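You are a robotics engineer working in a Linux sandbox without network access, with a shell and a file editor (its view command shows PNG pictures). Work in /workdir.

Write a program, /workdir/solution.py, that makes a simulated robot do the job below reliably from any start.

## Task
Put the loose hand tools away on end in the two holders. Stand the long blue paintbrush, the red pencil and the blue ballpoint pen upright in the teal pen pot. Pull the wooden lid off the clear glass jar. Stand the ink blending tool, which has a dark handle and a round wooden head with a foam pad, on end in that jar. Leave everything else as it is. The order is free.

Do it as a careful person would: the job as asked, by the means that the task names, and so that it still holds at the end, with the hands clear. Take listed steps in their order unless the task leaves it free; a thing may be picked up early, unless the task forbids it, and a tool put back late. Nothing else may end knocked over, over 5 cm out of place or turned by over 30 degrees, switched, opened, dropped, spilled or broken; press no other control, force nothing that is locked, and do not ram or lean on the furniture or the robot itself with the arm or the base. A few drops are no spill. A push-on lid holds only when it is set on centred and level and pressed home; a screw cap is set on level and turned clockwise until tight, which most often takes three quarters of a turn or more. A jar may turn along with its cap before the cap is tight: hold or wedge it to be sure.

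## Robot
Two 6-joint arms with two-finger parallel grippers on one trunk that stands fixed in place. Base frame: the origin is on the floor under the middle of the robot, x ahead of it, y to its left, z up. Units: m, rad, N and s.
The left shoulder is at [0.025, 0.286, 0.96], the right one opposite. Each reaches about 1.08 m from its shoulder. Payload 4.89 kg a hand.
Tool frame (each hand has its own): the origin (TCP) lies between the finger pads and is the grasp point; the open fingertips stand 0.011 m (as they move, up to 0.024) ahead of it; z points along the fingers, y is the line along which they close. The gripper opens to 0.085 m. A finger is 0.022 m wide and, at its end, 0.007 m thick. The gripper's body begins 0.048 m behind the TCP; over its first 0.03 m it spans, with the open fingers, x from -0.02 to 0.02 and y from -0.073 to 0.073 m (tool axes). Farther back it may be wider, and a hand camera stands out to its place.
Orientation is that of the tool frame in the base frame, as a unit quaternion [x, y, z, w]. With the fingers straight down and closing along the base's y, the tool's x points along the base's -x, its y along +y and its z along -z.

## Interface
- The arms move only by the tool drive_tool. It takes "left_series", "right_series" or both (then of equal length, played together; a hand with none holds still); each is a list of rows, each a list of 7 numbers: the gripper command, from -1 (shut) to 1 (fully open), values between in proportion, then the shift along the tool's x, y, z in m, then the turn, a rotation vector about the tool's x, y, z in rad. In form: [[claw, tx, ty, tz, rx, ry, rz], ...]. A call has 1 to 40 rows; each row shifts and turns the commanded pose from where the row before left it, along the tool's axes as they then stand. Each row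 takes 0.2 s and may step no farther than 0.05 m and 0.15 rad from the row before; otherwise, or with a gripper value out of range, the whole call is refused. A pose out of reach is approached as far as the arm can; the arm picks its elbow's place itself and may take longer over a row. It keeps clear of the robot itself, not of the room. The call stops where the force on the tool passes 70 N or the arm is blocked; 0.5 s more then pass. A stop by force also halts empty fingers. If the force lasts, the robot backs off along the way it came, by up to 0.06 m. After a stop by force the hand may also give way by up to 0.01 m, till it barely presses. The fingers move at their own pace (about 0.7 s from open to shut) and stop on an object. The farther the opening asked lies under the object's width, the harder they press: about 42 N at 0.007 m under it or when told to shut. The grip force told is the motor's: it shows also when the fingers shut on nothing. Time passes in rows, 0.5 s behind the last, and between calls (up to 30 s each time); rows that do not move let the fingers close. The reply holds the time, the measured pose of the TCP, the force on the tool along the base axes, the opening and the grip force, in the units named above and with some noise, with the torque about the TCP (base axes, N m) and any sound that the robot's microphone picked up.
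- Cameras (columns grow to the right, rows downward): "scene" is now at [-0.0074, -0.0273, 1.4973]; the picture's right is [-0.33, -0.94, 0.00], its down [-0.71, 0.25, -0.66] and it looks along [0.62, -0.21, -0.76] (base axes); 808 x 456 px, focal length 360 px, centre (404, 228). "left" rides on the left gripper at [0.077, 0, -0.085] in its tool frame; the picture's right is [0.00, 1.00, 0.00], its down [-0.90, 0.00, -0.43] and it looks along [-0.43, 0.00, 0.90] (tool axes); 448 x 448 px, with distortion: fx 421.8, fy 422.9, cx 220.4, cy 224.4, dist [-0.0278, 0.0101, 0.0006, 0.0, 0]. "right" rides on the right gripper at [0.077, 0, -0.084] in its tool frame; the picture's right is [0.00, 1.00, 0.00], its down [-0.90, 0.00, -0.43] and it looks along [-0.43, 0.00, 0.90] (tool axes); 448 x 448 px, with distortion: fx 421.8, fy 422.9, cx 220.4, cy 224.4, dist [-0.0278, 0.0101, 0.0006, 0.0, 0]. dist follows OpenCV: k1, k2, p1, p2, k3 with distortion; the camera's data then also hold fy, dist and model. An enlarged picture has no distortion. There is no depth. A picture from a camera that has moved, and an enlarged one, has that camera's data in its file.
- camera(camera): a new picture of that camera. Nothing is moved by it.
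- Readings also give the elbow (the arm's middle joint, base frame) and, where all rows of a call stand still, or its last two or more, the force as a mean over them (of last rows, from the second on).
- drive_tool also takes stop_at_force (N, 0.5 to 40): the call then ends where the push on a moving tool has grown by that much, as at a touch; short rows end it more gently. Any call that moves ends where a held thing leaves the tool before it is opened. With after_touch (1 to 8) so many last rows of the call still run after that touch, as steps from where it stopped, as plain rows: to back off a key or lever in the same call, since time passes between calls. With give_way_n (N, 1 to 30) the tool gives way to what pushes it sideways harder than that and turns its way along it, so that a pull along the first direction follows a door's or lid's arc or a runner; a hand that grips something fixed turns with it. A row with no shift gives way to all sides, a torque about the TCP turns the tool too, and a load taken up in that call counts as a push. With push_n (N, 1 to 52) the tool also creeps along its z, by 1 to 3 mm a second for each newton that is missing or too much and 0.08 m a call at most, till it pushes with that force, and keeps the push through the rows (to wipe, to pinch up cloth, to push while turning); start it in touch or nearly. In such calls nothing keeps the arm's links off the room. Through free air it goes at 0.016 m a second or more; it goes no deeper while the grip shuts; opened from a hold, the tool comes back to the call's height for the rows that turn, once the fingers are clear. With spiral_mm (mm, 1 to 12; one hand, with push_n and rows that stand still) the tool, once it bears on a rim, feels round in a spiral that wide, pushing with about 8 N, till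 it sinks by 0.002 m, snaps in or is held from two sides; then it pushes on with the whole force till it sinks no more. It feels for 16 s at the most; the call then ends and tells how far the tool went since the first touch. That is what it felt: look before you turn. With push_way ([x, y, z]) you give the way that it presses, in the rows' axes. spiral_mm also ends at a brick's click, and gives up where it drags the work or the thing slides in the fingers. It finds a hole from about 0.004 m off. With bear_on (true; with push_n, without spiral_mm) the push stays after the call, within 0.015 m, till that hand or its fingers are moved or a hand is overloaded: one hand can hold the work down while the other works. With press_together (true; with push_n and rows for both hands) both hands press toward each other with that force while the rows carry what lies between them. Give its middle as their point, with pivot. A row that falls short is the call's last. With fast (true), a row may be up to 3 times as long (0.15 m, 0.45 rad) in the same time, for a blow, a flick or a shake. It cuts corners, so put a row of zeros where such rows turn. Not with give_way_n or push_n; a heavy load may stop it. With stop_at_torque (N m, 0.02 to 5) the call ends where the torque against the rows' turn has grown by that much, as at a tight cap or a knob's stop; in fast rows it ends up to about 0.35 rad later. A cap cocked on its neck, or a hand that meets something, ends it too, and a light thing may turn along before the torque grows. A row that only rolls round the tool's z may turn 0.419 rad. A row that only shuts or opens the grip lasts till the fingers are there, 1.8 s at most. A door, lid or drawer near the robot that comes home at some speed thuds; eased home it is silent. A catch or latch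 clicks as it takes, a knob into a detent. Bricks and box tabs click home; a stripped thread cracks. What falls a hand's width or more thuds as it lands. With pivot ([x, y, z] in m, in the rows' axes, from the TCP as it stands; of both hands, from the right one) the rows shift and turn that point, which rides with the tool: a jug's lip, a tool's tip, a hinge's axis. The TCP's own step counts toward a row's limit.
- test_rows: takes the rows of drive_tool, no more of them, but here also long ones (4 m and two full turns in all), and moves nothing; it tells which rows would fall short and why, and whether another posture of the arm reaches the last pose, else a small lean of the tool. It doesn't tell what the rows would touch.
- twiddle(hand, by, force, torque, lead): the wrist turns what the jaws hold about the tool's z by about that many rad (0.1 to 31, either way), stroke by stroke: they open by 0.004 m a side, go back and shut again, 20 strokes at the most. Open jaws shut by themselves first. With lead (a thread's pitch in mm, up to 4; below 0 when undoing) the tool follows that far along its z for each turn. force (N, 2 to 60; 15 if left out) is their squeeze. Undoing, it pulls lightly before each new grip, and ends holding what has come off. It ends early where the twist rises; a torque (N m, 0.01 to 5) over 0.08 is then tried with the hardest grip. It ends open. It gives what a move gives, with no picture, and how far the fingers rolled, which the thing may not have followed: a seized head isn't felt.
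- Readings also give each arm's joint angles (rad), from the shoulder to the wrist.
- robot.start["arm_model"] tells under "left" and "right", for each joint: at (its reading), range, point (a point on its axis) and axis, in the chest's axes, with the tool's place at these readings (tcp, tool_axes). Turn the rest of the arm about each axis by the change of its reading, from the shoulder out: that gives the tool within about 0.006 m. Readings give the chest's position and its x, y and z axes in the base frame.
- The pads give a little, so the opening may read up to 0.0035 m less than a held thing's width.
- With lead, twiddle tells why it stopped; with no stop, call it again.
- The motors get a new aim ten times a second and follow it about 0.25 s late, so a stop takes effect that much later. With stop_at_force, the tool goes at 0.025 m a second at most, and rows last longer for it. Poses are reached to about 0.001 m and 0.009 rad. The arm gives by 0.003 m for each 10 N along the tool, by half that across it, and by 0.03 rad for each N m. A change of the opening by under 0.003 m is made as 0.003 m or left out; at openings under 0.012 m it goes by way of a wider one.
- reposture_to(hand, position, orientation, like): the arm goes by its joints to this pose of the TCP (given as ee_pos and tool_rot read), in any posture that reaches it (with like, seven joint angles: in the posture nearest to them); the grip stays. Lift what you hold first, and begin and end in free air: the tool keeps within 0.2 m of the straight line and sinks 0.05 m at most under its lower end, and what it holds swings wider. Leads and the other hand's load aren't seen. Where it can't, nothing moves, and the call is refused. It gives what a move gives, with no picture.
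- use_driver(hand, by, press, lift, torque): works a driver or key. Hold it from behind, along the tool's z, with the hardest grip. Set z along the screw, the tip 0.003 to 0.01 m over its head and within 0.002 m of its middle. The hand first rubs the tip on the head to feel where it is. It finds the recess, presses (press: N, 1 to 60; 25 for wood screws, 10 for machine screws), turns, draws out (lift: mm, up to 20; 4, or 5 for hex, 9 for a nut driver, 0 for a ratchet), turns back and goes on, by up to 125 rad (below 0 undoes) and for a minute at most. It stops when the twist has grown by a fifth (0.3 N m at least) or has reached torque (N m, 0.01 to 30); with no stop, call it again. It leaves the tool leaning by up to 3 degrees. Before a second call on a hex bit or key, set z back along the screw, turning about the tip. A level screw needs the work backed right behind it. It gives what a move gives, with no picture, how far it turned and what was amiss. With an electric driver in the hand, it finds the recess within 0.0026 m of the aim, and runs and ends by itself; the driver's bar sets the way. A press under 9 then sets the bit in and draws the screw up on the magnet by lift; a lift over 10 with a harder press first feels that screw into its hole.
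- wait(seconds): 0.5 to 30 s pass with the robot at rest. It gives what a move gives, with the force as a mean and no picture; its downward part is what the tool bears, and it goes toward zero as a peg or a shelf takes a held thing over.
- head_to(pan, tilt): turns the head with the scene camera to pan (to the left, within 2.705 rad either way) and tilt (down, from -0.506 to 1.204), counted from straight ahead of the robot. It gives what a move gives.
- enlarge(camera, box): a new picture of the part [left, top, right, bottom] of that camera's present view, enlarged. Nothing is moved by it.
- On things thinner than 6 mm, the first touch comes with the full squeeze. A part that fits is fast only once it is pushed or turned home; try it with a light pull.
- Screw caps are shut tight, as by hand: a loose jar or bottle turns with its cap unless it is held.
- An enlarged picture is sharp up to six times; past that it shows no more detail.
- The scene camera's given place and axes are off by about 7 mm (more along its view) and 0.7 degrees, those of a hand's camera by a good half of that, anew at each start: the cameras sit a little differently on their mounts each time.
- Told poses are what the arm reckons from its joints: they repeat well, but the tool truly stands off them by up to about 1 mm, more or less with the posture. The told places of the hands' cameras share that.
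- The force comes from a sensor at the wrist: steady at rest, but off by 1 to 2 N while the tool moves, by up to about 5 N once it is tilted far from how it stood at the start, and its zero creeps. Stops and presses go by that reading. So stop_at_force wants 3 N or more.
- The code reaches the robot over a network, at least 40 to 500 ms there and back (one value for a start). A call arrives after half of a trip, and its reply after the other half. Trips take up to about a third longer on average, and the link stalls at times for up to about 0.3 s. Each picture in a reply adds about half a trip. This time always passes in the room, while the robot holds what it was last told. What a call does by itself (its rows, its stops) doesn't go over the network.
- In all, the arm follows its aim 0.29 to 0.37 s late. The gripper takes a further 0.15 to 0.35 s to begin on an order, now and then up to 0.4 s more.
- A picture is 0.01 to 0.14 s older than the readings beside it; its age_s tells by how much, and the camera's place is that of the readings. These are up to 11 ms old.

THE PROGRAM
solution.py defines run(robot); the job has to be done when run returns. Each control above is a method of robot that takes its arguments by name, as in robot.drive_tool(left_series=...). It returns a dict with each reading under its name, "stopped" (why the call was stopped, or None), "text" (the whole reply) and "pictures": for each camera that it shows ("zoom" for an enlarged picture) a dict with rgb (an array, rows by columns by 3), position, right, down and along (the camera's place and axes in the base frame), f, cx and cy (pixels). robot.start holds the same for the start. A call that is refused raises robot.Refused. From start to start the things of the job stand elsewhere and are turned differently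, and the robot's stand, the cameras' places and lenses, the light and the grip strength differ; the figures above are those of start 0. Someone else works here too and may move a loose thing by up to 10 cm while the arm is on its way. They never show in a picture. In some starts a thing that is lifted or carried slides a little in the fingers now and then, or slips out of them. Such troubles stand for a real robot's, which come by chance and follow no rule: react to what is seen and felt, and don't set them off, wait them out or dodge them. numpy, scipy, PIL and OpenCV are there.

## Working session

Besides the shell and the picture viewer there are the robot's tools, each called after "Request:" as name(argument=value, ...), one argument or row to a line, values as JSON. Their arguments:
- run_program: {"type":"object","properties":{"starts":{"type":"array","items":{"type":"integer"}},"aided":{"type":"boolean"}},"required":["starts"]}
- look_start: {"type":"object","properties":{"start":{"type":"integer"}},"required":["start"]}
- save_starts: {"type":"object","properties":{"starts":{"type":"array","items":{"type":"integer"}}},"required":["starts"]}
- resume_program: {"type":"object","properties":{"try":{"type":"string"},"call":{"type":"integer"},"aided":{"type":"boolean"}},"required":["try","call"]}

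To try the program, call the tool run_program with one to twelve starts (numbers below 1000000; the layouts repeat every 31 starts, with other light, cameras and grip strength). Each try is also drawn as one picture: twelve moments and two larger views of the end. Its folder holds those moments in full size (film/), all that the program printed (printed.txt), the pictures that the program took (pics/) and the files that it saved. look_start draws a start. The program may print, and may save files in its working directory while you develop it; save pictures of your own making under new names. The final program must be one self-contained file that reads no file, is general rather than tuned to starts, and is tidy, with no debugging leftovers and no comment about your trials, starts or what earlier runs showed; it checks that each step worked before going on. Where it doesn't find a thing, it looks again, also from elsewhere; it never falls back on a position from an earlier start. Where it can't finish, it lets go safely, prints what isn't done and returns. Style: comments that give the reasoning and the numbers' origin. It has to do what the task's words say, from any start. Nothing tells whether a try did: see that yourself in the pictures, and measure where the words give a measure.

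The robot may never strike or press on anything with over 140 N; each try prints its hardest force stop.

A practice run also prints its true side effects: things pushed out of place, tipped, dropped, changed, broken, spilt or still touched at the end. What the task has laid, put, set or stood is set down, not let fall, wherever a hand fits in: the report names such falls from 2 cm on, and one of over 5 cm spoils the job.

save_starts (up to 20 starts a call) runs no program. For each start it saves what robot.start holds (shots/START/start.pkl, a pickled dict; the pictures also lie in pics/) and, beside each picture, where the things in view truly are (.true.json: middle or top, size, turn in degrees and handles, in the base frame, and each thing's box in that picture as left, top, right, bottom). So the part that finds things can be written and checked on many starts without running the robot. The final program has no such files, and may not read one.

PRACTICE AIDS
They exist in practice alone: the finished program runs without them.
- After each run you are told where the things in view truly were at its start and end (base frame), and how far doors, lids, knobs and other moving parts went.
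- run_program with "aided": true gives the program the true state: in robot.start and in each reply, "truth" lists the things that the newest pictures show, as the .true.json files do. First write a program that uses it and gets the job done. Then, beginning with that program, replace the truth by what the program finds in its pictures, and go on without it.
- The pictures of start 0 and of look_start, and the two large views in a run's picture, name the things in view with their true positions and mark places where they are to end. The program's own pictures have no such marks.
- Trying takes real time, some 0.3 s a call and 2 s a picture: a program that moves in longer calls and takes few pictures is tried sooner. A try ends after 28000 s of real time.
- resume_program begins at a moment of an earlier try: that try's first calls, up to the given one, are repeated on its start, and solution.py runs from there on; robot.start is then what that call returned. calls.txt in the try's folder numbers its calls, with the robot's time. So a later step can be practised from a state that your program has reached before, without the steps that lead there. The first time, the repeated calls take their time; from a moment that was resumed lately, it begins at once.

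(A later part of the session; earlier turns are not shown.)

```bash
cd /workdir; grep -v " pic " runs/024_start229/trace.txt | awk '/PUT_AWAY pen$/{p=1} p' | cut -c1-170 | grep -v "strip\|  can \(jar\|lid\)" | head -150
```

```text
150   321 PUT_AWAY pen
153   331   can pot [0.87] [0.7134 0.0191] err[-0.6  0.1] reach 0.2
158   340   tools pen 0.98 err[1.2 1.7] 0.7s
160   345   handover pen right @0.048 t0.0 f-1 [ 0.7572 -0.3055  0.8371] slant 0.85 roll 1.6 2.0s
160   345 PICK pen 
163   351   again pen 0.97 err[1.1 1.4] moved [-0.  -0.3  0. ]
166   359   stop stopped in row 10 (right hand): the force on the tool change []
166   359   feel right True short [-0.3 -0.2  5.4] last 10 F [-0.5  0.3  1.4]
168   363   grip right 0.000 -> 0.0096
171   369 TAKE pen  
176   384   feel left False short [ 0.5 -0.4  0.6] last 5 F [ 3.7  1.9 -2.5]
177   386   grip left 0.000 -> 0.0096
178   388   grip right 0.033 -> 0.0339
181   394 INSERT left
186   404   can pot [0.87] [0.7154 0.0183] err[ 1.4 -0.7] reach 0.12
186   404   held pen 0.88 foot moved [-0.6  0.   0.6] swing 0.8 err[-0.6  1.1 -0.5] prior err[-0.4  1.  -0.5]
191   423   stop stopped in row 30 (left hand): the force on the tool changed []
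191   423   feel left True short [-0.4  0.7 24.7] last 50 F [2.5 1.5 0.1]
193   428   grip left 0.032 -> 0.0315
204   450   upright pen 0.96 lean 6 err[1.2 1.2 0.7] prior err[0.5 2.1 0.4]
209   456   can pot [0.0, 0.7, 0.69] [0.7181 0.018 ] err[ 0.1 -1. ] reach 0.03
209   456   tools pencil 0.93 err[ 6.9 -1. ] | paintb 0.92 err[-1.6 -1.5] 1.3s
209   456 PUT_AWAY pencil
212   464   can pot [0.83] [0.7179 0.0186] err[-0.1 -0.4] reach 0.2
215   468   tools pencil 0.92 err[-0.6  1.1] 1.1s
217   474   handover pencil right @0.065 t0.0 f-1 [0.682  0.2024 0.8436] slant 0.55 roll 1.6 3.3s
217   474 PICK pencil 
220   483   again pencil 0.92 err[0.9 1.1] moved [1.5 0.  0. ]
223   491   stop stopped in row 10 (right hand): the force on the tool change []
223   491   feel right True short [ 0.4 -0.1  5.1] last 10 F [-0.3  0.6  1.6]
225   495   grip right 0.000 -> 0.0075
228   500 TAKE pencil  
233   514   feel left False short [-0.3 -0.4 -0.3] last 5 F [ 1.7 -0.6  1.1]
234   516   grip left 0.000 -> 0.0072
235   518   grip right 0.031 -> 0.0312
238   526 INSERT left
244   544   can pot [0.83] [0.7175 0.0172] err[-0.5 -1.8] reach 0.12
244   544   held pencil 0.77 foot moved [ 1.6  0.  -1. ] swing 0.8 err[-0.3 -0.7 -0.2] prior err[ 0.4 -0.7 -0.2]
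249   565   stop stopped in row 27 (left hand): the force on the tool changed []
249   565   feel left True short [-0.8 -0.3 25.2] last 50 F [ 2.6  0.2 -0.1]
251   571   grip left 0.030 -> 0.0300
262   593   upright pencil 0.94 lean 7 err[-1.6 -1.2 -0.7] prior err[-1.2  0.  -0.7]
262   593   upright pen 0.96 lean 7 err[0.4 0.5 0.5] prior err[6.6 2.6 0.7]
267   600   can pot [0.0, 0.65, 0.66] [0.7167 0.0153] err[-0.3 -1.7] reach 0.03
267   600   tools paintb 0.92 err[-1.6 -1.5] 0.8s
267   600 PUT_AWAY paintbrush
270   608   can pot [0.83] [0.7161 0.0164] err[-0.9 -0.6] reach 0.2
273   612   tools paintb 0.97 err[ 0.1 -0.4] 0.5s
275   618   handover paintbrush left @0.085 t0.0 f1 [0.832  0.1633 0.8514] slant 0.55 roll 0.0 1.6s
275   618 PICK paintbrush 
278   624   again paintbrush 0.96 err[ 0.5 -0.2] moved [0.3 0.2 0. ]
281   632   stop stopped in row 10 (left hand): the force on the tool changed []
281   632   feel left True short [0.2 0.2 5. ] last 10 F [ 0.7 -0.8  0.9]
283   636   grip left 0.000 -> 0.0000
283   636 TROUBLE in pick the paintbrush is not in the left hand
283   636 TROUBLE in put_away the paintbrush is not in the left hand
283   636 LET_GO left
284   638   grip left 0.012 -> 0.0120
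285   642 LET_GO right
293   652   can pot [0.0, 0.66, 0.64] [0.7166 0.0165] err[-0.4 -0.5] reach 0.03
293   652   tools paintb 0.85 err[-2.3 -0.5] 0.7s
293   652 PUT_AWAY paintbrush
296   660   can pot [0.82] [0.7159 0.0164] err[-1.1 -0.6] reach 0.2
299   663   tools paintb 0.94 err[1.1 0.3] 0.4s
301   669   handover paintbrush left @0.085 t0.0 f1 [0.832  0.1633 0.8514] slant -0.55 roll 3.1 1.4s
301   669 PICK paintbrush 
304   675   again paintbrush 0.93 err[1.6 0.7] moved [0.5 0.4 0. ]
307   683   stop stopped in row 11 (left hand): the force on the tool changed []
307   683   feel left True short [ 0.3 -0.2  5. ] last 10 F [ 0.  -0.9  1.3]
309   687   grip left 0.000 -> 0.0072
312   693 TAKE paintbrush  
317   706   feel right False short [ 0.1 -1.   0.8] last 5 F [-0.9 -1.4  3.4]
318   708   grip right 0.000 -> 0.0093
319   710   grip left 0.031 -> 0.0312
322   717 INSERT right
327   730   can pot [0.72] [0.713 0.024] err[-4.  7.] reach 0.12
327   730   held paintbrush 0.89 foot moved [1.2 0.  0.2] swing 0.7 err[-0.   1.1 -0.1] prior err[ 0.2  1.  -0.5]
332   753   stop stopped in row 28 (right hand): the force on the tool change []
332   753   feel right True short [-0.8  0.2 25.7] last 50 F [-0.6  0.2  2.6]
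334   758   grip right 0.030 -> 0.0303
345   784   upright paintbrush 0.8 lean 10 err[ 0.6  0.6 -1.1] prior err[ 0.1  0.6 -0.4]
345   784   upright pencil 0.95 lean 34 err[ 1.6  3.5 -1.1] prior err[ -3.5 -43.8  13.3]
345   784   upright pen 1.0 lean 7 err[0.7 0.3 0.5] prior err[ 1.6 -5.1  0.5]
350   792   can pot [0.0, 0.59, 0.59] [0.7116 0.0254] err[ 0.6 -0.6] reach 0.03
350   792   tools  0.0s
350   792 PUT_AWAY pencil
353   800   can pot [0.75] [0.7101 0.0258] err[-0.9 -0.2] reach 0.2
361   816   upright paintbrush 0.83 lean 10 err[-1.4 -2.2 -1.3] prior err[-2.3  2.4 -1.1]
361   816   upright pencil 0.79 lean 32 err[-0.4  5.4  0.8] prior err[-1.2  5.4 -1.1]
361   816   upright pen 0.97 lean 6 err[-0.1 -0.1  0.6] prior err[-2.1  2.1  0.5]
363   824 TAKE pencil 
368   837   feel left False short [0.1 0.7 0. ] last 5 F [ 3.1  1.4 -2. ]
369   839   grip left 0.000 -> 0.0096
371   845 INSERT left
376   857   can pot [0.83] [0.6978 0.0419] err[ 0.8 -2.1] reach 0.12
376   857   held pencil 0.78 foot moved [-1.  0.  3.] swing 0.8 err[-0.4  3.   0.6] prior err[-1.5  2.4  2.7]
381   876   stop stopped in row 4 (left hand): the force on the tool changed  []
381   876   feel left True short [-0.8 -1.6 56.6] last 50 F [ 1.9 -0.2 -0.9]
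382   883 TROUBLE in insert the left hand met something too soon on its way down
382   883 TROUBLE in put_away the left hand met something too soon on its way down
382   883 LET_GO right
383   887 LET_GO left
389   904   stop stopped in row 9 (left hand): the force on the tool changed  []
389   904   feel left True short [-0.5  0.1 21.9] last 0 F [ 2.2 -1.   2.4]
390   906   grip left 0.020 -> 0.0204
396   914   can pot [0.0, 0.7, 0.7] [0.7276 0.0189] err[-4.4 -1.1] reach 0.03
396   914   tools pencil 0.85 err[ 5.7 -3.6] 0.5s
396   914 PUT_AWAY pencil
399   922   can pot [0.89] [0.7312 0.0209] err[-0.8  0.9] reach 0.2
402   928   tools pencil 0.9 err[-0.1  1.1] 0.4s
404   933   handover pencil left @0.065 t0.0 f-1 [0.7458 0.4039 0.8436] slant 0.55 roll 1.6 1.8s
404   933 PICK pencil 
407   940   again pencil 0.9 err[0.6 1.1] moved [ 0.7 -0.   0. ]
410   948   stop stopped in row 10 (left hand): the force on the tool changed []
410   948   feel left True short [-0.2  0.   4.9] last 10 F [ 0.7 -0.7  0.5]
412   952   grip left 0.000 -> 0.0000
412   952 TROUBLE in pick the pencil is not in the left hand
412   952 TROUBLE in put_away the pencil is not in the left hand
412   952 LET_GO left
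413   955   stop None ['heard: thud, thud']
413   955   grip left 0.012 -> 0.0120
414   958 LET_GO right
422   970   can pot [0.0, 0.7, 0.7] [0.7274 0.0187] err[-4.6 -1.3] reach 0.03
422   970   tools pencil 0.92 err[ 4.7 -3.6] 0.3s
422   970 PUT_AWAY pencil
425   978   can pot [0.87] [0.7315 0.0202] err[-0.5  0.2] reach 0.2
428   984   tools pencil 0.92 err[-0.4  1. ] 0.3s
430   989   handover pencil left @0.065 t0.0 f-1 [0.682  0.4076 0.8436] slant 0.55 roll 1.6 2.0s
430   989 PICK pencil 
433   996   again pencil 0.9 err[-0.4  1. ] moved [0. 0. 0.]
436  1004   stop stopped in row 10 (left hand): the force on the tool changed []
436  1004   feel left True short [0.4 0.1 5. ] last 10 F [ 0.2 -1.   0.9]
438  1008   grip left 0.000 -> 0.0069
442  1021 TAKE pencil  
447  1036   feel right False short [ 0.8 -0.   0.3] last 5 F [-3.2 -1.8  5.2]
448  1038   grip right 0.000 -> 0.0075
449  1040   grip left 0.031 -> 0.0309
452  1046 INSERT right
457  1056   can pot [0.8] [0.7331 0.0206] err[1.1 0.6] reach 0.12
457  1056   held pencil 0.78 foot moved [-0.5  0.  -1.5] swing 0.1 err[0.9 1.1 2.4] prior err[1.  1.2 0.8]
463  1082   stop stopped in row 26 (right hand): the force on the tool change []
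463  1082   feel right True short [ 0.4  0.4 27.2] last 50 F [-0.9  0.   4. ]
465  1087   grip right 0.030 -> 0.0291
476  1110   upright paintbrush 0.37 lean 31 err[ 246.  -434.7  855.1] prior err[ 207.  -427.8  869.7]
476  1110   upright pencil 0.94 lean 5 err[-1.2 -1.2 -0.3] prior err[ 0.4 -0.4 -0.7]
476  1110   upright pen 0.96 lean 33 err[2.  0.6 0.4] prior err[18.3  1.3 11.6]
480  1119   upright paintbrush 0.27 lean 20 err[ 202.3 -450.6  864.6] prior err[ 207.  -427.8  869.7]
480  1119   upright pencil 0.95 lean 6 err[ 0.7 -1.2 -0.5] prior err[-1.2 -1.2 -0.3]
480  1119   upright pen 0.69 lean 32 err[ 1.1 -0.2  0.9] prior err[2.  0.6 0.4]
480  1119 TROUBLE in put_away not seen in the pot: paintbrush
```

View /workdir/runs/024_start229/film.png

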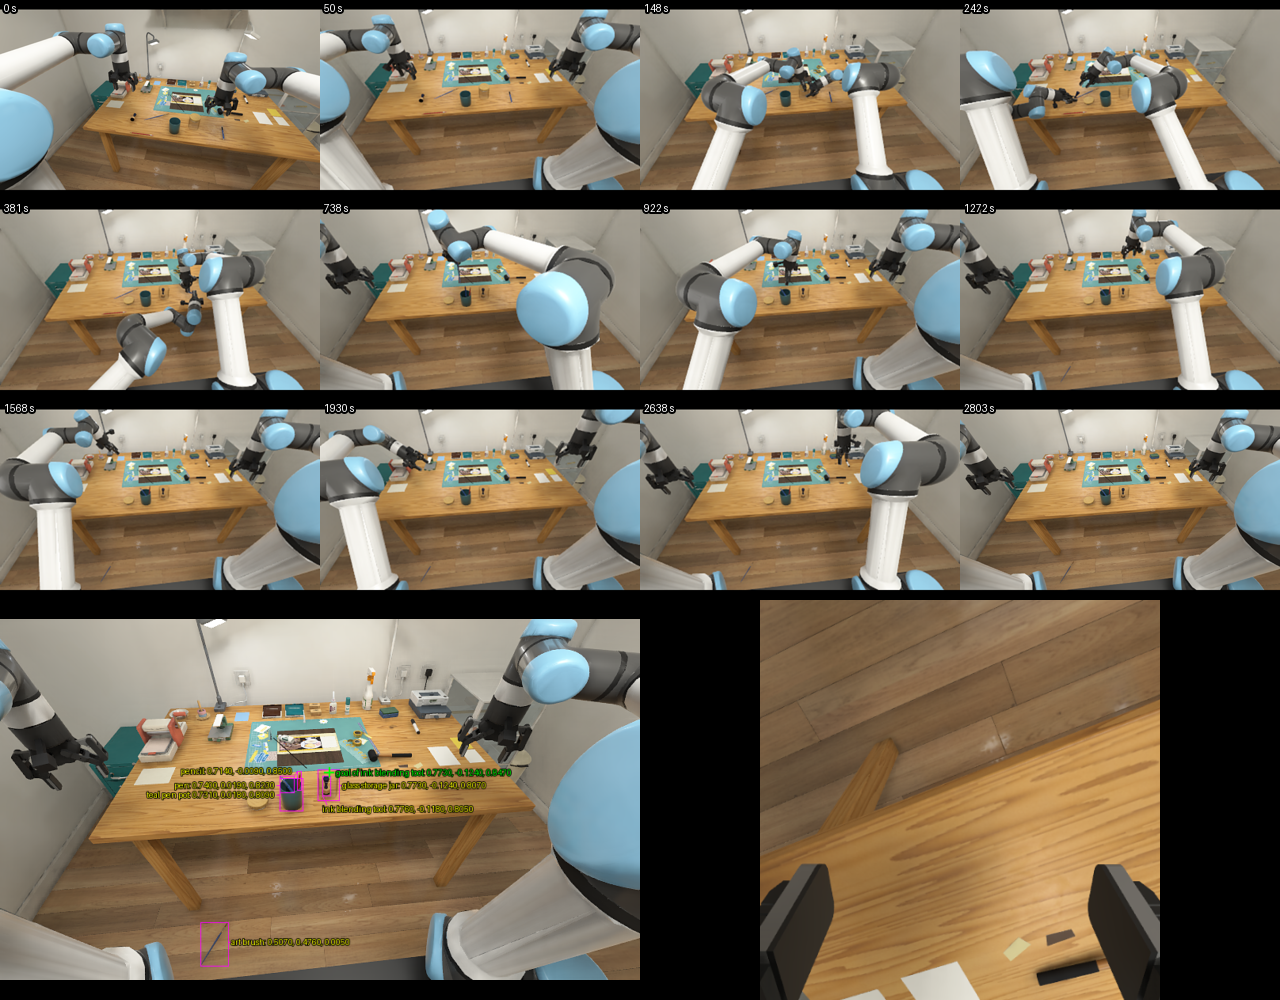

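```bash
cd /workdir; for s in 228 237; do echo == $s; grep -v " pic " runs/024_start$s/trace.txt | awk '/PUT_AWAY pen$/{p=1} p' | cut -c1-150 | grep "can pot\|PUT_AWAY\|INSERT\|held\|upright\|TROUBLE\|feel.*last 50\|TAKE\|heard" | head -70; done
```

```text
== 228
212   448 PUT_AWAY pen
215   457   can pot [0.89] [ 0.746  -0.1758] err[1.  1.2] reach 0.2
231   491 TAKE pen  
241   514 INSERT right
247   529   can pot [0.93] [ 0.7474 -0.1811] err[ 2.4 -4.1] reach 0.12
247   529   held pen 0.79 foot moved [ 2.7  0.  -2.9] swing 1.8 err[ 0.6 -0.1 -0.2] prior err[ 1.8  1.1 -0.1]
252   547   feel right True short [-0.5 -0.3 24.6] last 50 F [-0.9  0.   3.1]
265   573   upright pen 0.99 lean 7 err[ 1.1 -2.2 -0.6] prior err[-0.8  1.2 -0.6]
270   578   can pot [0.76, 0.78, 0.0] [ 0.7491 -0.1771] err[0.1 0.9] reach 0.03
270   578 PUT_AWAY pencil
273   586   can pot [0.88] [ 0.7502 -0.1766] err[1.2 1.4] reach 0.2
289   620 TAKE pencil  
299   642 INSERT left
304   653   can pot [0.89] [ 0.7559 -0.1733] err[6.9 4.7] reach 0.12
304   653   held pencil 0.8 foot moved [-3.4  0.   1.1] swing 0.9 err[ 2.4 -1.2  2.1] prior err[ 0.4 -0.1  1.2]
309   673   feel left True short [ 0.1  1.  26.7] last 50 F [ 1.1 -0.6  1.2]
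322   700   upright pencil 0.95 lean 31 err[ 2.7 -1.8  1.5] prior err[-32.9  35.   13.3]
322   700   upright pen 0.91 lean 32 err[-1.3  1.1  2. ] prior err[38.2  1.  12.4]
327   706   can pot [0.7, 0.73, 0.0] [ 0.7489 -0.1751] err[-0.1  1.9] reach 0.03
327   706 PUT_AWAY pencil
330   713   can pot [0.84] [ 0.7503 -0.1757] err[1.3 1.3] reach 0.2
336   722   upright pencil 0.97 lean 31 err[ 5.4 -0.1  1.4] prior err[ 2.8 -0.9  1.5]
336   722   upright pen 0.89 lean 33 err[-0.3  0.4  1.6] prior err[-1.2  2.   2. ]
338   728 TAKE pencil 
346   748 INSERT right
351   757   can pot [0.78] [ 0.7604 -0.1811] err[ 0.4 -0.1] reach 0.12
351   757   held pencil 0.76 foot moved [0.5 0.  1.2] swing 1.0 err[0.9 0.6 0.9] prior err[0.6 1.8 2.2]
356   777   feel right True short [ 0.2 -0.7 26. ] last 50 F [-0.6  0.1  1.7]
369   804   upright pencil 0.94 lean 7 err[-0.6  0.1 -0.7] prior err[-0.  -0.  -0.7]
369   804   upright pen 0.85 lean 30 err[-5.5 -3.5  3.5] prior err[-3.2 -3.   1.6]
374   810   can pot [0.65, 0.67, 0.0] [ 0.7633 -0.1778] err[1.3 1.2] reach 0.03
374   810 PUT_AWAY paintbrush
377   816   can pot [0.84] [ 0.7633 -0.1783] err[1.3 0.7] reach 0.2
393   850 TAKE paintbrush  
403   872 INSERT left
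408   883   can pot [0.82] [ 0.7681 -0.1755] err[6.1 3.5] reach 0.12
408   883   held paintbrush 0.91 foot moved [-2.   0.   2.1] swing 0.3 err[ 2.3 -0.1  3. ] prior err[0.3 1.1 2.9]
413   904   feel left True short [-0.6  1.  27.1] last 50 F [ 1.2 -1.1  2.2]
426   932   upright paintbrush 0.85 lean 8 err[ 0.1  1.8 -0.5] prior err[ 2.3 -0.  -0.4]
426   932   upright pencil 0.99 lean 30 err[ 2.  -2.5  2.3] prior err[15.3 27.  13.3]
426   932   upright pen 0.71 lean 26 err[-10.9  -7.4   5.6] prior err[-2.6  0.4  3.5]
431   941   can pot [0.67, 0.68, 0.0] [ 0.7633 -0.1797] err[1.3 0.3] reach 0.03
436   954 TROUBLE in return_jar there is no way back for the jar
445   966   can pot [0.66, 0.69, 0.0] [ 0.7632 -0.1798] err[1.2 0.2] reach 0.03
450   980 TROUBLE in return_jar there is no way back for the jar
459   992   can pot [0.66, 0.68, 0.0] [ 0.7633 -0.1798] err[1.3 0.2] reach 0.03
464  1009 TROUBLE in return_jar there is no way back for the jar
473  1022   can pot [0.67, 0.69, 0.0] [ 0.7632 -0.1797] err[1.2 0.3] reach 0.03
494  1072   can pot [0.66, 0.67, 0.0] [ 0.7701 -0.1846] err[2.1 0.4] reach 0.03
500  1083   upright ink blending tool 0.76 lean 8 err[ 3.5 -2.5 -1.9] prior err[ 3.  -2.1 -1.7]
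510  1102   upright paintbrush 0.79 lean 11 err[-0.9  2.3 -1.6] prior err[-9.9  5.8 -0.5]
510  1102   upright pencil 0.69 lean 34 err[-0.5  1.5 -0.3] prior err[-4.   0.5  2.3]
510  1102   upright pen 0.83 lean 29 err[-5.4 -5.9  3.9] prior err[-16.9  -1.4   5.6]
515  1109   can pot [0.67, 0.67, 0.0] [ 0.7702 -0.1845] err[2.2 0.5] reach 0.03
== 237
173   379 PUT_AWAY pen
176   388   can pot [0.91] [ 0.8011 -0.12  ] err[0.1 1. ] reach 0.2
192   418 TAKE pen  
202   442 INSERT left
208   459   can pot [0.95] [ 0.8004 -0.1181] err[-0.6  2.9] reach 0.12
208   459   held pen 0.84 foot moved [0.8 0.  1. ] swing 0.6 err[0.  0.2 0.4] prior err[0.9 0.2 1.6]
213   478   feel left True short [-0.5 -0.3 24.4] last 50 F [1.1 0.3 0.4]
226   504   upright pen 0.68 lean 8 err[-0.4  1.6  0.3] prior err[ 0.1 -0.4  0.4]
231   510   can pot [0.01, 0.72, 0.38] [ 0.805  -0.1183] err[1.  0.7] reach 0.03
231   510 PUT_AWAY pencil
234   518   can pot [0.89] [ 0.8047 -0.1179] err[0.7 1.1] reach 0.2
250   554 TAKE pencil  
260   575 INSERT right
265   586   can pot [0.86] [ 0.8043 -0.1166] err[0.3 2.4] reach 0.12
265   586   held pencil 0.8 foot moved [11.2  0.  16.8] swing 0.3 err[-0.3  1.1  1.4] prior err[-0.1  1.1 21.5]
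270   607   feel right True short [ 0.1  0.7 25.8] last 50 F [ 2.  -0.2  2. ]
283   633   upright pencil 0.95 lean 5 err[-0.7  0.2 -0.4] prior err[-0.4  1.5 -0.7]
283   633   upright pen 0.71 lean 6 err[-1.   4.   0.6] prior err[5.1 4.7 0.3]
288   639   can pot [0.02, 0.69, 0.36] [ 0.8038 -0.1218] err[ 1.8 -0.8] reach 0.03
288   639 PUT_AWAY paintbrush
291   646   can pot [0.81] [ 0.802  -0.1194] err[-0.   1.6] reach 0.2
307   678 TAKE paintbrush  
317   702 INSERT left
323   718   can pot [0.79] [ 0.8018 -0.1193] err[-0.2  1.7] reach 0.12
323   718   held paintbrush 0.97 foot moved [0.7 0.  1. ] swing 0.8 err[0.3 0.2 2.5] prior err[ 0.3 -0.2  2.7]
328   738   feel left True short [-0.3 -0.4 27.6] last 50 F [ 0.5  6.7 -3.5]
341   765   upright paintbrush 0.51 lean 29 err[-0.5  1.9  3. ] prior err[-6.7  0.5 16.6]
341   765   upright pencil 0.94 lean 6 err[-2.   0.2 -0.4] prior err[-1.5 -3.3 -0.4]
341   765   upright pen 0.7 lean 27 err[-3.5  0.   3.4] prior err[15.2  3.5 10.6]
346   773   can pot [0.02, 0.72, 0.37] [ 0.804  -0.1206] err[1.  0.4] reach 0.03
346   773 PUT_AWAY paintbrush
349   779   can pot [0.71] [ 0.8029 -0.1193] err[-0.1  1.7] reach 0.2
359   797   upright paintbrush 0.49 lean 31 err[ 4.  10.3  1.1] prior err[0.4 2.  3. ]
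359   797   upright pencil 0.94 lean 6 err[-1.3 -0.2 -0.5] prior err[-1.   0.3 -0.4]
359   797   upright pen 0.5 lean 34 err[ 0.3 -2.6 -0.9] prior err[-2.5  0.1  3.4]
361   804 TAKE paintbrush 
369   825 INSERT right
374   833   can pot [0.84] [ 0.8009 -0.1181] err[ 1.9 -0.1] reach 0.12
374   833   held paintbrush 0.96 foot moved [13.9  0.  -4.2] swing 1.9 err[ 0.2 -0.8  0.1] prior err[9.  4.3 3.9]
379   854   feel right True short [ 0.3 -0.5 25.2] last 50 F [ 1.8 -0.4  0.5]
392   880   upright paintbrush 0.77 lean 7 err[-0.7  1.3 -0.3] prior err[ 6.7 -0.3 -0.4]
392   880   upright pencil 0.62 lean 30 err[-0.6  1.6  0.1] prior err[  5.7 -36.2  11.5]
392   880   upright pen 0.8 lean 31 err[ -7.5 -14.2   1.7] prior err[ 5.3 -1.6  0.1]
397   888   can pot [0.02, 0.69, 0.33] [ 0.8009 -0.117 ] err[1.9 1. ] reach 0.03
397   888 PUT_AWAY pencil
400   894   can pot [0.77] [ 0.7987 -0.117 ] err[-0.3  1. ] reach 0.2
410   912   upright paintbrush 0.81 lean 7 err[-0.6  0.2 -0.3] prior err[-4.9  3.7 -0.3]
410   912   upright pencil 0.66 lean 28 err[-1.   8.3  2. ] prior err[-4.8  3.9  0.1]
410   912   upright pen 0.79 lean 33 err[-3.6 -7.   0.5] prior err[-11.7 -11.9   1.7]
412   921 TAKE pencil 
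420   942 INSERT left
425   950   can pot [0.79] [ 0.8064 -0.1085] err[-0.6 -2.5] reach 0.12
425   950   held pencil 0.78 foot moved [-2.7  0.   9.4] swing 3.1 err[-0.9  0.5  2.5] prior err[-5.   1.6  6.7]
431   975   feel left True short [-2.   0.6 27.2] last 50 F [2.3 2.5 0.1]
444  1003   upright paintbrush 0.74 lean 34 err[-0.8  1.3  0.7] prior err[12.1 18.7 18.7]
444  1003   upright pencil 0.92 lean 19 err[-0.2  0.7  0.4] prior err[-1.7 -8.1  4.3]
444  1003   upright pen 0.83 lean 34 err[-0.2 -2.4  0.8] prior err[3.2 0.5 1.5]
449  1012   can pot [0.01, 0.75, 0.57] [ 0.8055 -0.1072] err[-2.5  0.8] reach 0.03
449  1012 PUT_AWAY paintbrush
452  1019   can pot [0.75] [ 0.8075 -0.1067] err[-0.5  1.3] reach 0.2
458  1029   upright paintbrush 0.7 lean 34 err[-0.8  1.1  0.4] prior err[0.3 3.1 0.7]
458  1029   upright pencil 0.91 lean 18 err[-0.8 -0.3  0.6] prior err[0.9 2.5 0.4]
458  1029   upright pen 0.68 lean 31 err[-3.1  6.   3. ] prior err[ 1.  -0.6  0.8]
460  1038 TAKE paintbrush 
468  1058 INSERT right
473  1065   can pot [0.86] [ 0.8065 -0.1053] err[-1.5  1.7] reach 0.12
473  1065   held paintbrush 0.99 foot moved [ 0.5  0.  -0.3] swing 0.2 err[ 0.5 -1.1 -0.7] prior err[ 0.7 -1.  -0.7]
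478  1086   feel right True short [ 0.7 -0.4 24.2] last 50 F [1.7 0.5 0.8]
491  1112   upright paintbrush 0.78 lean 5 err[-0.6 -0.4  0. ] prior err[-0.6 -1.  -0.4]
491  1112   upright pencil 0.87 lean 31 err[ 0.6 -1.1  0.8] prior err[ -4.8 -12.3   8.6]
```

```bash
cd /workdir; grep -v " pic " runs/024_start228/trace.txt | awk '/OPEN_JAR/{p=1} /PUT_AWAY pen$/{p=0} p' | cut -c1-170 | grep -v "strip\|tools" | head -70; echo ....;  grep -v " pic " runs/024_start228/trace.txt | awk '$1>464' | cut -c1-170 | grep -v "strip\|tools" | head -30
```

```text
 58    96 OPEN_JAR
 61   107   can closed jar [0.97] [ 0.7347 -0.4037] err[0.7 1.3] reach 0.2
 63   110   opening ('right', 'tilt 0.00', [array([ 0.7347, -0.4037]), array([ 0.653, -0.72 ]), array([0.653, 0.105])]) 0.5s
 66   115   can closed jar [0.78] [ 0.7344 -0.4054] err[ 0.4 -0.4] reach 0.03
 68   123   feel right False short [-0.4  0.4  0.1] last 23 F [ 0.  -0.2  0.1]
 69   126   grip right 0.000 -> 0.0796
 73   150   stop stopped in row 21 (right hand): the force on the tool change []
 73   150   feel right True short [ 0.8 -1.6 15.9] last 32 F [ 0.1  0.  -1.9]
 78   166   feel left False short [0.6 0.2 0.9] last 45 F [3.3 1.2 0.9]
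 79   168   stop None ['heard: pop']
 79   168   grip left 0.000 -> 0.0796
 81   173   grip left 0.085 -> 0.0850
 84   180 LAY_LID right  
 88   194   stop stopped in row 16 (right hand): the force on the tool change []
 88   194   feel right True short [-0.2 -0.7 10.5] last 24 F [-0.2 -0.1  0.5]
 89   195   grip right 0.085 -> 0.0850
 95   201   can pot [0.82, 0.84, 0.0] [ 0.7457 -0.1759] err[0.7 1.1] reach 0.03
 95   201   can jar [0.0, 0.9, 0.9] [0.6554 0.1047] err[1.4 1.7] reach 0.03
 95   201   can lid [0.7, 0.71, 0.0] [ 0.8073 -0.2988] err[-0.7  1.2] reach 0.03
 95   201 RETURN_JAR
 98   211   can jar [0.98] [0.6516 0.1041] err[-2.4  1.1] reach 0.2
103   220   can jar [0.75] [0.6559 0.1052] err[1.9 2.2] reach 0.03
105   227   stop stopped in row 16 (right hand): the force on the tool change []
105   227   feel right True short [ 0.8 -0.3 20. ] last 32 F [-0.7 -0.1  1.7]
108   234   stop stopped in row 16 (right hand): the force on the tool change []
108   234   feel right True short [ 0.2  0.3 19.9] last 32 F [-0.4 -0.2  1.5]
111   242   stop stopped in row 16 (right hand): the force on the tool change []
111   242   feel right True short [-0.6 -0.1 20.1] last 32 F [-0.2 -0.8  1. ]
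114   249   stop stopped in row 16 (right hand): the force on the tool change []
114   249   feel right True short [ 1.  -0.1 19.9] last 32 F [-0.6 -0.2  2. ]
117   256   stop stopped in row 16 (right hand): the force on the tool change []
117   256   feel right True short [-0.3  0.3 20.4] last 32 F [-0.1 -0.3  1.4]
118   258 TROUBLE in return_jar the right hand did not get round the jar
118   258 LET_GO left
119   262 LET_GO right
127   272   can pot [0.82, 0.84, 0.0] [ 0.7457 -0.1759] err[0.7 1.1] reach 0.03
127   272   can jar [0.0, 0.28, 0.29] None  reach 0.03
127   272   can jar [0.43, 0.77, 0.77] [0.7127 0.0375] err[3.7 0.5] reach 2.0
127   272   can lid [0.7, 0.71, 0.0] [ 0.8073 -0.2986] err[-0.7  1.4] reach 0.03
127   272 RETURN_JAR
130   284   can jar [0.79] [0.7084 0.0377] err[-0.6  0.7] reach 0.2
132   288 TROUBLE in return_jar there is no way back for the jar
132   288 LET_GO left
133   292 LET_GO right
141   300   can pot [0.82, 0.84, 0.0] [ 0.7443 -0.1761] err[-0.7  0.9] reach 0.03
141   300   can jar [0.0, 0.77, 0.77] [0.7128 0.0387] err[3.8 1.7] reach 0.03
141   300   can lid [0.7, 0.71, 0.0] [ 0.8073 -0.2988] err[-0.7  1.2] reach 0.03
141   300 RETURN_JAR
144   311   can jar [0.78] [0.708  0.0391] err[-1.   2.1] reach 0.2
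146   316 TROUBLE in return_jar there is no way back for the jar
146   316 LET_GO left
147   319 LET_GO right
155   326   can pot [0.81, 0.84, 0.0] [ 0.7443 -0.1762] err[-0.7  0.8] reach 0.03
155   326   can jar [0.0, 0.78, 0.77] [0.7128 0.0386] err[3.8 1.6] reach 0.03
155   326   can lid [0.7, 0.71, 0.0] [ 0.8073 -0.2991] err[-0.7  0.9] reach 0.03
155   326 PUT_AWAY ink blending tool
158   337   can jar [0.84] [0.7064 0.0385] err[-2.6  1.5] reach 0.2
163   345   handover ink blending tool left @0.016 t0.0 f1 [0.6663 0.2503 0.8284] slant -0.00 roll 0.0 2.8s
163   345 PICK ink blending tool 
166   352   again ink blending tool 0.96 err[2.9 1.3] moved [ 0.  -0.3  0. ]
169   359   stop stopped in row 9 (left hand): the force on the tool changed  []
169   359   feel left True short [-0.   0.2  5.3] last 10 F [-0.2  0.2  0.4]
171   363   grip left 0.000 -> 0.0316
174   370 TAKE ink blending tool  
179   383   feel right False short [ 0.3 -0.1 -0.5] last 5 F [-0.5  0.2  0.8]
180   385   grip right 0.000 -> 0.0235
181   387   grip left 0.056 -> 0.0561
184   393 INSERT right
189   402   can jar [0.81] [0.7059 0.0373] err[-3.1  0.3] reach 0.12
189   402   held ink blending tool 1.0 foot moved [2.8 0.  0. ] swing 2.3 err[-0.2 -0.4  2.8] prior err[-0.2 -1.6  2.9]
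....
465  1014 LET_GO right
473  1022   can pot [0.67, 0.69, 0.0] [ 0.7632 -0.1797] err[1.2 0.3] reach 0.03
473  1022   can jar [0.0, 0.87, 0.86] [0.7111 0.0388] err[2.1 1.8] reach 0.03
473  1022   can lid [0.7, 0.72, 0.0] [ 0.8073 -0.2988] err[-0.7  1.2] reach 0.03
473  1022 RETURN_JAR
476  1029   can jar [0.97] [0.7069 0.0369] err[-2.1 -0.1] reach 0.2
481  1039   can jar [0.74] [0.7071 0.0374] err[-1.9  0.4] reach 0.03
483  1048   feel right False short [ 0.4 -0.8  0.9] last 32 F [0.  0.4 0.9]
484  1051   grip right 0.000 -> 0.0796
487  1065   stop stopped in row 21 (right hand): the force on the tool change []
487  1065   feel right True short [ 0.9 -0.  16.3] last 32 F [-0.3  0.1 -1.6]
488  1067   grip right 0.085 -> 0.0850
494  1072   can pot [0.66, 0.67, 0.0] [ 0.7701 -0.1846] err[2.1 0.4] reach 0.03
494  1072   can jar [0.89, 0.89, 0.0] [ 0.738  -0.4063] err[ 1.  -0.3] reach 0.03
494  1072   can lid [0.71, 0.72, 0.0] [ 0.8073 -0.2989] err[-0.7  1.1] reach 0.03
494  1072 CHECK
500  1083   upright ink blending tool 0.76 lean 8 err[ 3.5 -2.5 -1.9] prior err[ 3.  -2.1 -1.7]
510  1102   upright paintbrush 0.79 lean 11 err[-0.9  2.3 -1.6] prior err[-9.9  5.8 -0.5]
510  1102   upright pencil 0.69 lean 34 err[-0.5  1.5 -0.3] prior err[-4.   0.5  2.3]
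510  1102   upright pen 0.83 lean 29 err[-5.4 -5.9  3.9] prior err[-16.9  -1.4   5.6]
515  1109   can pot [0.67, 0.67, 0.0] [ 0.7702 -0.1845] err[2.2 0.5] reach 0.03
515  1109   can jar [0.88, 0.89, 0.0] [ 0.7377 -0.4055] err[0.7 0.5] reach 0.03
515  1109   can lid [0.7, 0.71, 0.0] [ 0.8073 -0.2991] err[-0.7  0.9] reach 0.03
```

```bash
cd /workdir; grep -v " pic " runs/024_start241/trace.txt | awk '/RETURN_JAR/{p=1} /PUT_AWAY/{p=0} p' | cut -c1-170 | grep -v "strip\|tools" | head -40; echo; grep -v " pic " runs/024_start247/trace.txt | awk '/PUT_AWAY ink/{p=1} /PUT_AWAY pen/{p=0} p' | cut -c1-170 | grep -v "strip\|tools\|can pot\|can lid" | head -50
```

```text
 95   169 RETURN_JAR
 98   177   can jar [0.89] [0.7769 0.1551] err[-1.1 -1.9] reach 0.2
103   186   can jar [0.63] [0.7773 0.1583] err[-0.7  1.3] reach 0.03
105   195   feel right False short [ 0.8 -0.7  0.2] last 32 F [-0.4 -1.   0.9]
106   197   grip right 0.000 -> 0.0074
106   197 TROUBLE in return_jar the jar is not in the right hand
106   197 LET_GO left
107   200 LET_GO right
108   202   stop stopped in row 4 (right hand): the force on the tool changed []
108   202   feel right True short [-0.5  0.3 94.4] last 0 F [-0.6 -0.3  4.2]
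109   204   grip right 0.018 -> 0.0179
117   214   can pot [0.0, 0.85, 0.84] [ 0.6714 -0.0159] err[-0.6  1.1] reach 0.03
117   214   can jar [0.0, 0.19, 0.25] None  reach 0.03
117   214   can jar [0.42, 0.86, 0.84] [0.7929 0.1217] err[3.9 0.7] reach 2.0
117   214   can lid [0.73, 0.75, 0.0] [ 0.7062 -0.2079] err[-2.8  0.1] reach 0.03
117   214 RETURN_JAR
120   223   can jar [0.93] [0.7875 0.1202] err[-1.5 -0.8] reach 0.2
125   231   can jar [0.76] [0.7892 0.1224] err[0.2 1.4] reach 0.03
127   240   feel right False short [-0.  -0.3  0.3] last 32 F [ 0.3 -0.2  0.1]
128   243   grip right 0.000 -> 0.0784
131   257   stop stopped in row 20 (right hand): the force on the tool change []
131   257   feel right True short [ 1.1  1.5 16. ] last 32 F [ 0.  -0.5 -2.1]
132   259   grip right 0.085 -> 0.0850
138   264   can pot [0.0, 0.85, 0.84] [ 0.6712 -0.0159] err[-0.8  1.1] reach 0.03
138   264   can jar [0.82, 0.83, 0.0] [ 0.8606 -0.3981] err[-5.4 -1.1] reach 0.03
138   264   can lid [0.73, 0.75, 0.0] [ 0.7062 -0.2084] err[-2.8 -0.4] reach 0.03

115   232 PUT_AWAY ink blending tool
118   243   can jar [0.85] [0.8709 0.0054] err[0.9 1.4] reach 0.2
123   253   handover ink blending tool left @0.016 t0.0 f1 [0.7183 0.2503 0.8284] slant 0.15 roll 1.6 1.3s
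123   253 PICK ink blending tool 
126   257   again ink blending tool 0.92 err[1.8 1.5] moved [-0.  -1.1  0. ]
129   264   stop stopped in row 9 (left hand): the force on the tool changed  []
129   264   feel left True short [-0.1 -0.6  6. ] last 10 F [0.9 0.  0.9]
131   268   grip left 0.000 -> 0.0312
134   275 TAKE ink blending tool  
139   288   feel right False short [ 0.1  0.2 -0.5] last 5 F [ 0.  -1.1 -1.3]
140   290   grip right 0.000 -> 0.0236
141   292   grip left 0.056 -> 0.0556
144   298 INSERT right
149   307   can jar [0.83] [0.8703 0.0069] err[0.3 2.9] reach 0.12
149   307   held ink blending tool 1.0 foot moved [-1.7  0.   0.2] swing 1.4 err[0.9 0.8 0.6] prior err[0.2 0.4 0.6]
151   312 TROUBLE in insert the ink blending tool cannot be brought into the jar
151   312 TROUBLE in put_away the ink blending tool cannot be brought into the jar
151   312 LET_GO left
152   316 LET_GO right
157   331   stop stopped in row 15 (right hand): the force on the tool change []
157   331   feel right True short [-0.3 -0.5 80.2] last 0 F [ 0.  -0.2  1.4]
158   333   grip right 0.035 -> 0.0356
164   339   can jar [0.0, 0.73, 0.74] [0.8632 0.0045] err[-6.8  0.5] reach 0.03
164   339 PUT_AWAY ink blending tool
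167   350   can jar [0.86] [0.8688 0.003 ] err[-1.2 -1. ] reach 0.2
172   360 TAKE ink blending tool 
175   364   again ink blending tool 0.87 err[ 1.2 -0.5] moved [2.3 1.7 0. ]
178   372   feel right False short [-0.5 -0.1  0.1] last 5 F [-0.4 -0.2  0.5]
179   374   grip right 0.000 -> 0.0236
181   378 INSERT right
186   390   can jar [0.85] [0.8718 0.006 ] err[1.8 2. ] reach 0.12
186   390   held ink blending tool 1.0 foot moved [ 0.6  0.  -0.5] swing 0.5 err[ 2.3 -1.4 -1.2] prior err[ 2.5 -1.2 -1.6]
191   408   stop stopped in row 28 (right hand): the force on the tool change []
191   408   feel right True short [ 0.6  0.4 26.8] last 50 F [-0.3 -0.1  1. ]
193   411   grip right 0.031 -> 0.0316
202   429   upright ink blending tool 0.76 lean 1 err[ 2.8  1.8 -1.5] prior err[ 4.4 -3.5 -1.5]
207   434   can jar [0.0, 0.8, 0.81] [0.878  0.0049] err[8.  0.9] reach 0.03
```

```bash
cd /workdir; grep -v " pic " runs/024_start232/trace.txt | awk '/PUT_AWAY pen$/{p=1} p' | cut -c1-160 | grep -v "strip\|can lid\|can jar\|reach 0.03\|LET_GO\|force on the tool" | head -120
```

```text
174   382 PUT_AWAY pen
177   391   can pot [0.82] [ 0.8253 -0.0967] err[-0.7 -0.7] reach 0.2
180   396   tools pen 0.97 err[ 0.3 -1.1] 0.6s
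182   400   handover pen right @0.048 t0.0 f1 [ 0.6815 -0.3399  0.82  ] slant -0.85 roll 3.1 4.8s
182   400 PICK pen 
185   410   again pen 0.96 err[ 1.  -0.9] moved [0.7 0.2 0. ]
188   418   feel right True short [0.1 0.1 5.3] last 10 F [0.  0.4 1. ]
190   422   grip right 0.000 -> 0.0099
193   427 TAKE pen  
198   440   feel left False short [-0.4  0.   0.6] last 5 F [-3.  -2.  -2.4]
199   442   grip left 0.000 -> 0.0121
200   444   grip right 0.033 -> 0.0341
203   452 INSERT left
205   460   stop stopped in row 38 (left hand): the held thing left the tool; ['heard: thud']
205   460 TROUBLE in insert the left arm was stopped: stopped in row 38 (left hand): the held thing left the tool; the commanded pose is now the measured one
205   460 TROUBLE in put_away the left arm was stopped: stopped in row 38 (left hand): the held thing left the tool; the commanded pose is now the measured one
207   466   grip left 0.012 -> 0.0121
215   477   tools paintb 0.94 err[-5.1  2.7] | pen 0.93 err[-5.3 -2. ] | pencil 0.9 err[-0.9  2.4] 2.5s
215   477 PUT_AWAY pen
218   486   can pot [0.83] [ 0.8252 -0.0967] err[-0.8 -0.7] reach 0.2
221   489   tools pen 0.97 err[-0.2 -1.6] | pencil 0.92 err[ 0.6 -0.3] 1.2s
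223   495   handover pen right @0.066 t0.6 f1 [ 0.7198 -0.1199  0.877 ] slant -0.55 roll 3.1 3.2s
223   495 PICK pen 
226   504   again pen 0.86 err[ 0.1 -0.9] moved [0.2 0.7 0. ]
229   512   feel right True short [-0.8  0.6  5.3] last 10 F [-0.3 -2.4  2. ]
231   516   grip right 0.000 -> 0.0099
234   520 TAKE pen  
239   533   feel left True short [-3.3  1.6  2.5] last 5 F [-3.  -3.6  0.4]
240   535   grip left 0.034 -> 0.0341
241   538 TROUBLE in take the fingers met something at the pen
241   538 TROUBLE in put_away the fingers met something at the pen
247   556   feel right True short [ 0.4 -0.2 26.7] last 0 F [ 0.  -0.7  3.5]
248   558   grip right 0.022 -> 0.0220
254   567   tools paintb 0.94 err[-5.4  4. ] | pen 0.91 err[-9.1 -5.2] | pencil 0.9 err[-0.9  2.4] 2.3s
254   567 PUT_AWAY pen
257   575   can pot [0.87] [ 0.8258 -0.0965] err[-0.2 -0.5] reach 0.2
260   581   tools pen 0.95 err[-1.  -0.6] 0.6s
262   587   handover pen right @0.066 t0.0 f-1 [ 0.6762 -0.4308  0.8441] slant 0.55 roll 4.7 2.5s
262   587 PICK pen 
265   593   again pen 0.0 err[65.  -8.5] moved [12.   0.1  0. ]
265   593 TROUBLE in pick the pen is not where it was
265   593 TROUBLE in put_away the pen is not where it was
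274   606   tools pen 0.96 err[-8.9 -4.9] | paintb 0.94 err[-5.   3.2] | pencil 0.9 err[-1.   2.5] 2.6s
274   606 PUT_AWAY pencil
277   615   can pot [0.84] [ 0.825  -0.0964] err[-1.  -0.4] reach 0.2
280   619   tools pencil 0.91 err[-0.4  0.8] | paintb 0.82 err[-2.   0.5] 0.9s
282   624   handover pencil right @0.065 t0.0 f1 [ 0.6595 -0.0882  0.82  ] slant -0.85 roll 3.1 4.7s
282   624 PICK pencil 
285   633   again pencil 0.9 err[-0.   0.1] moved [ 0.3 -0.7  0. ]
288   641   feel right True short [0.3 0.5 5.7] last 10 F [0.5 0.9 0.7]
290   645   grip right 0.000 -> 0.0073
291   647   stop stopped in row 6 (right hand): the held thing left the tool; []
291   647 TROUBLE in pick the right arm was stopped: stopped in row 6 (right hand): the held thing left the tool; the commanded pose is now the measured one
291   647 TROUBLE in put_away the right arm was stopped: stopped in row 6 (right hand): the held thing left the tool; the commanded pose is now the measured one
293   652   grip right 0.012 -> 0.0121
301   662   tools pen 0.95 err[-8.5 -5. ] | paintb 0.94 err[-5.4  4. ] | pencil 0.89 err[-1.7  2.4] 2.4s
301   662 PUT_AWAY pencil
304   672   can pot [0.9] [ 0.8259 -0.0968] err[-0.1 -0.8] reach 0.2
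307   676   tools pencil 0.9 err[ 0.4 -0.3] 1.1s
309   683   handover pencil right @0.065 t0.0 f1 [ 0.6595 -0.0382  0.82  ] slant -0.85 roll 3.1 4.6s
309   683 PICK pencil 
312   692   again pencil 0.92 err[0.1 0.4] moved [-0.3  0.7  0. ]
315   700   feel right True short [ 0.3 -0.1  5.5] last 10 F [1.  0.4 0.9]
317   704   grip right 0.000 -> 0.0077
320   709 TAKE pencil  
325   723   feel left False short [ 0.8 -0.2 -0.3] last 5 F [ 1.7  0.1 -4.6]
326   725   grip left 0.000 -> 0.0073
327   727   grip right 0.031 -> 0.0312
330   734 INSERT left
335   748   can pot [0.85] [ 0.8259 -0.0997] err[-0.1 -3.7] reach 0.12
335   748   held pencil 0.84 foot moved [2.2 0.  2.2] swing 1.3 err[ 0.5 -0.1  0.3] prior err[-0.5 -0.4  0.1]
340   768   feel left True short [-0.2 -0.2 25.6] last 50 F [ 0.4 -3.5  3.5]
342   773   grip left 0.030 -> 0.0299
353   797   upright pencil 0.95 lean 6 err[ 1.5  0.1 -0.5] prior err[ 0.  -0.2 -0.7]
358   803   tools pen 0.95 err[-8.9 -4.7] | paintb 0.94 err[-5.4  4. ] 1.9s
358   803 PUT_AWAY paintbrush
361   812   can pot [0.78] [ 0.8269 -0.0946] err[-0.1 -0.6] reach 0.2
364   816   tools paintb 0.96 err[-0.9 -0.9] 0.6s
366   821   handover paintbrush right @0.085 t0.0 f1 [0.7338 0.0562 0.8199] slant 0.55 roll 0.0 4.6s
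366   821 PICK paintbrush 
369   831   again paintbrush 0.99 err[-0.7 -0.8] moved [0.2 0.1 0. ]
372   839   feel right True short [ 0.5 -0.   5.5] last 10 F [0.4 0.3 1.5]
374   844   grip right 0.000 -> 0.0073
377   848 TAKE paintbrush  
382   861   feel left False short [ 0.2 -0.7 -1. ] last 5 F [-2.1 -3.  -3.5]
383   863   grip left 0.000 -> 0.0092
384   865   grip right 0.031 -> 0.0312
387   873 INSERT left
393   890   can pot [0.8] [ 0.8256 -0.0992] err[-1.4 -5.2] reach 0.12
393   890   held paintbrush 0.98 foot moved [-2.9  0.   1.2] swing 1.8 err[ 0.1 -0.7 -0.5] prior err[ 0.6 -0.9 -0.9]
398   912   feel left True short [ 1.5  0.7 24.9] last 50 F [-2.2 -3.2  1.6]
400   918   grip left 0.030 -> 0.0304
411   939   upright paintbrush 0.61 lean 6 err[ 1.2 -1.1 -0.1] prior err[ 0.1 -0.6 -0.4]
411   939   upright pencil 0.94 lean 6 err[ 1.1  1.  -0.5] prior err[ 4.5  3.3 -0.5]
416   947   tools pen 0.95 err[-9.  -4.7] 0.5s
416   947 PUT_AWAY pen
419   954   can pot [0.76] [ 0.824  -0.0952] err[-1.  -1.2] reach 0.2
422   960   tools pen 0.95 err[-1.2 -0.9] 0.4s
424   965   handover pen right @0.048 t0.3 f1 [ 0.62   -0.5012  0.8385] slant 0.85 roll 4.7 3.3s
424   965 PICK pen 
427   973   again pen 0.95 err[-0.7 -0.9] moved [ 0.5 -0.1  0. ]
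430   981   feel right True short [ 0.  -0.1  5.5] last 10 F [ 0.3 -0.2  2.8]
432   985   grip right 0.000 -> 0.0097
433   987   stop stopped in row 6 (right hand): the held thing left the tool; []
433   987 TROUBLE in pick the right arm was stopped: stopped in row 6 (right hand): the held thing left the tool; the commanded pose is now the measured one
433   987 TROUBLE in put_away the right arm was stopped: stopped in row 6 (right hand): the held thing left the tool; the commanded pose is now the measured one
435   992   grip right 0.012 -> 0.0121
443  1002   tools pen 0.93 err[-9.1 -5.4] 0.5s
443  1002 PUT_AWAY pen
446  1010   can pot [0.74] [ 0.8246 -0.0951] err[-0.4 -1.1] reach 0.2
449  1015   tools pen 0.95 err[-1.7 -1.4] 0.4s
451  1022   handover pen right @0.048 t-0.3 f1 [ 0.62   -0.3416  0.8222] slant -0.85 roll 3.1 2.6s
451  1022 PICK pen 
454  1029   again pen 0.95 err[-2.6 -1.3] moved [-1.   0.1  0. ]
457  1037   feel right True short [0.1 0.  5.4] last 10 F [ 0.4 -0.1 -0.1]
459  1041   grip right 0.000 -> 0.0099
462  1048 TAKE pen  
467  1061   feel left False short [-0.  -0.3  0. ] last 5 F [-1.7 -1.6 -3.8]
468  1063   grip left 0.000 -> 0.0121
469  1065   grip right 0.033 -> 0.0332
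```

```bash
cd /workdir; python - <<'EOF'
import glob,re
from collections import Counter
C=Counter()
for f in sorted(glob.glob('runs/01[5-9]*/trace.txt')+glob.glob('runs/02[0-24]*/trace.txt')):
    L=open(f).read().split('\n'); cur=None
    for i,l in enumerate(L):
        m=re.search(r'TAKE (\w+)',l)
        if m:
            w=None;res='?'
            for k in L[i+1:]:
                g=re.search(r'grip \w+ 0.000 -> ([\d.]+)',k)
                if g and w is None: w=float(g.group(1))
                if 'TROUBLE' in k: res=k.split('TROUBLE in ')[1][:90]; break
                if 'upright' in k: res='ok'; break
            key=m.group(1)+(' clip' if m.group(1)=='pen' and w and w>.011 else '')
            C[key,res=='ok']+=1
            if res!='ok': print(f.split('/')[1],key,w,res)
print(sorted(C.items()))
EOF
```

```text
015_start114 pen 0.0 take the pen is not in the left hand
015_start114 pencil None take the fingers met something at the pencil
015_start114 pencil None take the fingers met something at the pencil
015_start114 pencil None take the pencil is not where the right hand was to take it
015_start3 paintbrush 0.0 take the paintbrush is not in the left hand
015_start3 paintbrush 0.0 take the paintbrush is not in the left hand
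015_start5 pen None take the fingers met something at the pen
015_start5 pen None take the fingers met something at the pen
015_start5 pencil None take the pencil is not where the right hand was to take it
015_start5 paintbrush 0.0086 put_away no clear way for the right arm
017_start17 pen clip 0.012 insert the right arm was stopped: stopped in row 17 (right hand): the held thing left the 
019_start202 paintbrush 0.0092 insert no clear way for the left arm
019_start204 ink 0.0237 insert the ink blending tool cannot be brought into the jar
019_start206 pencil 0.0072 insert the right hand met something too soon on its way down
024_start229 pencil 0.0096 insert the left hand met something too soon on its way down
024_start232 pen clip 0.0121 insert the left arm was stopped: stopped in row 38 (left hand): the held thing left the to
024_start232 pen None take the fingers met something at the pen
024_start232 pen clip 0.0121 insert the left hand met something too soon on its way down
024_start243 pencil 0.0072 take the left arm was stopped: stopped in row 12 (right hand): the held thing left the too
024_start247 ink 0.0236 insert the ink blending tool cannot be brought into the jar
[(('ink', False), 2), (('ink', True), 23), (('paintbrush', False), 4), (('paintbrush', True), 25), (('pen', False), 4), (('pen', True), 16), (('pen clip', False), 3), (('pen clip', True), 8), (('pencil', False), 7), (('pencil', True), 28)]
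```

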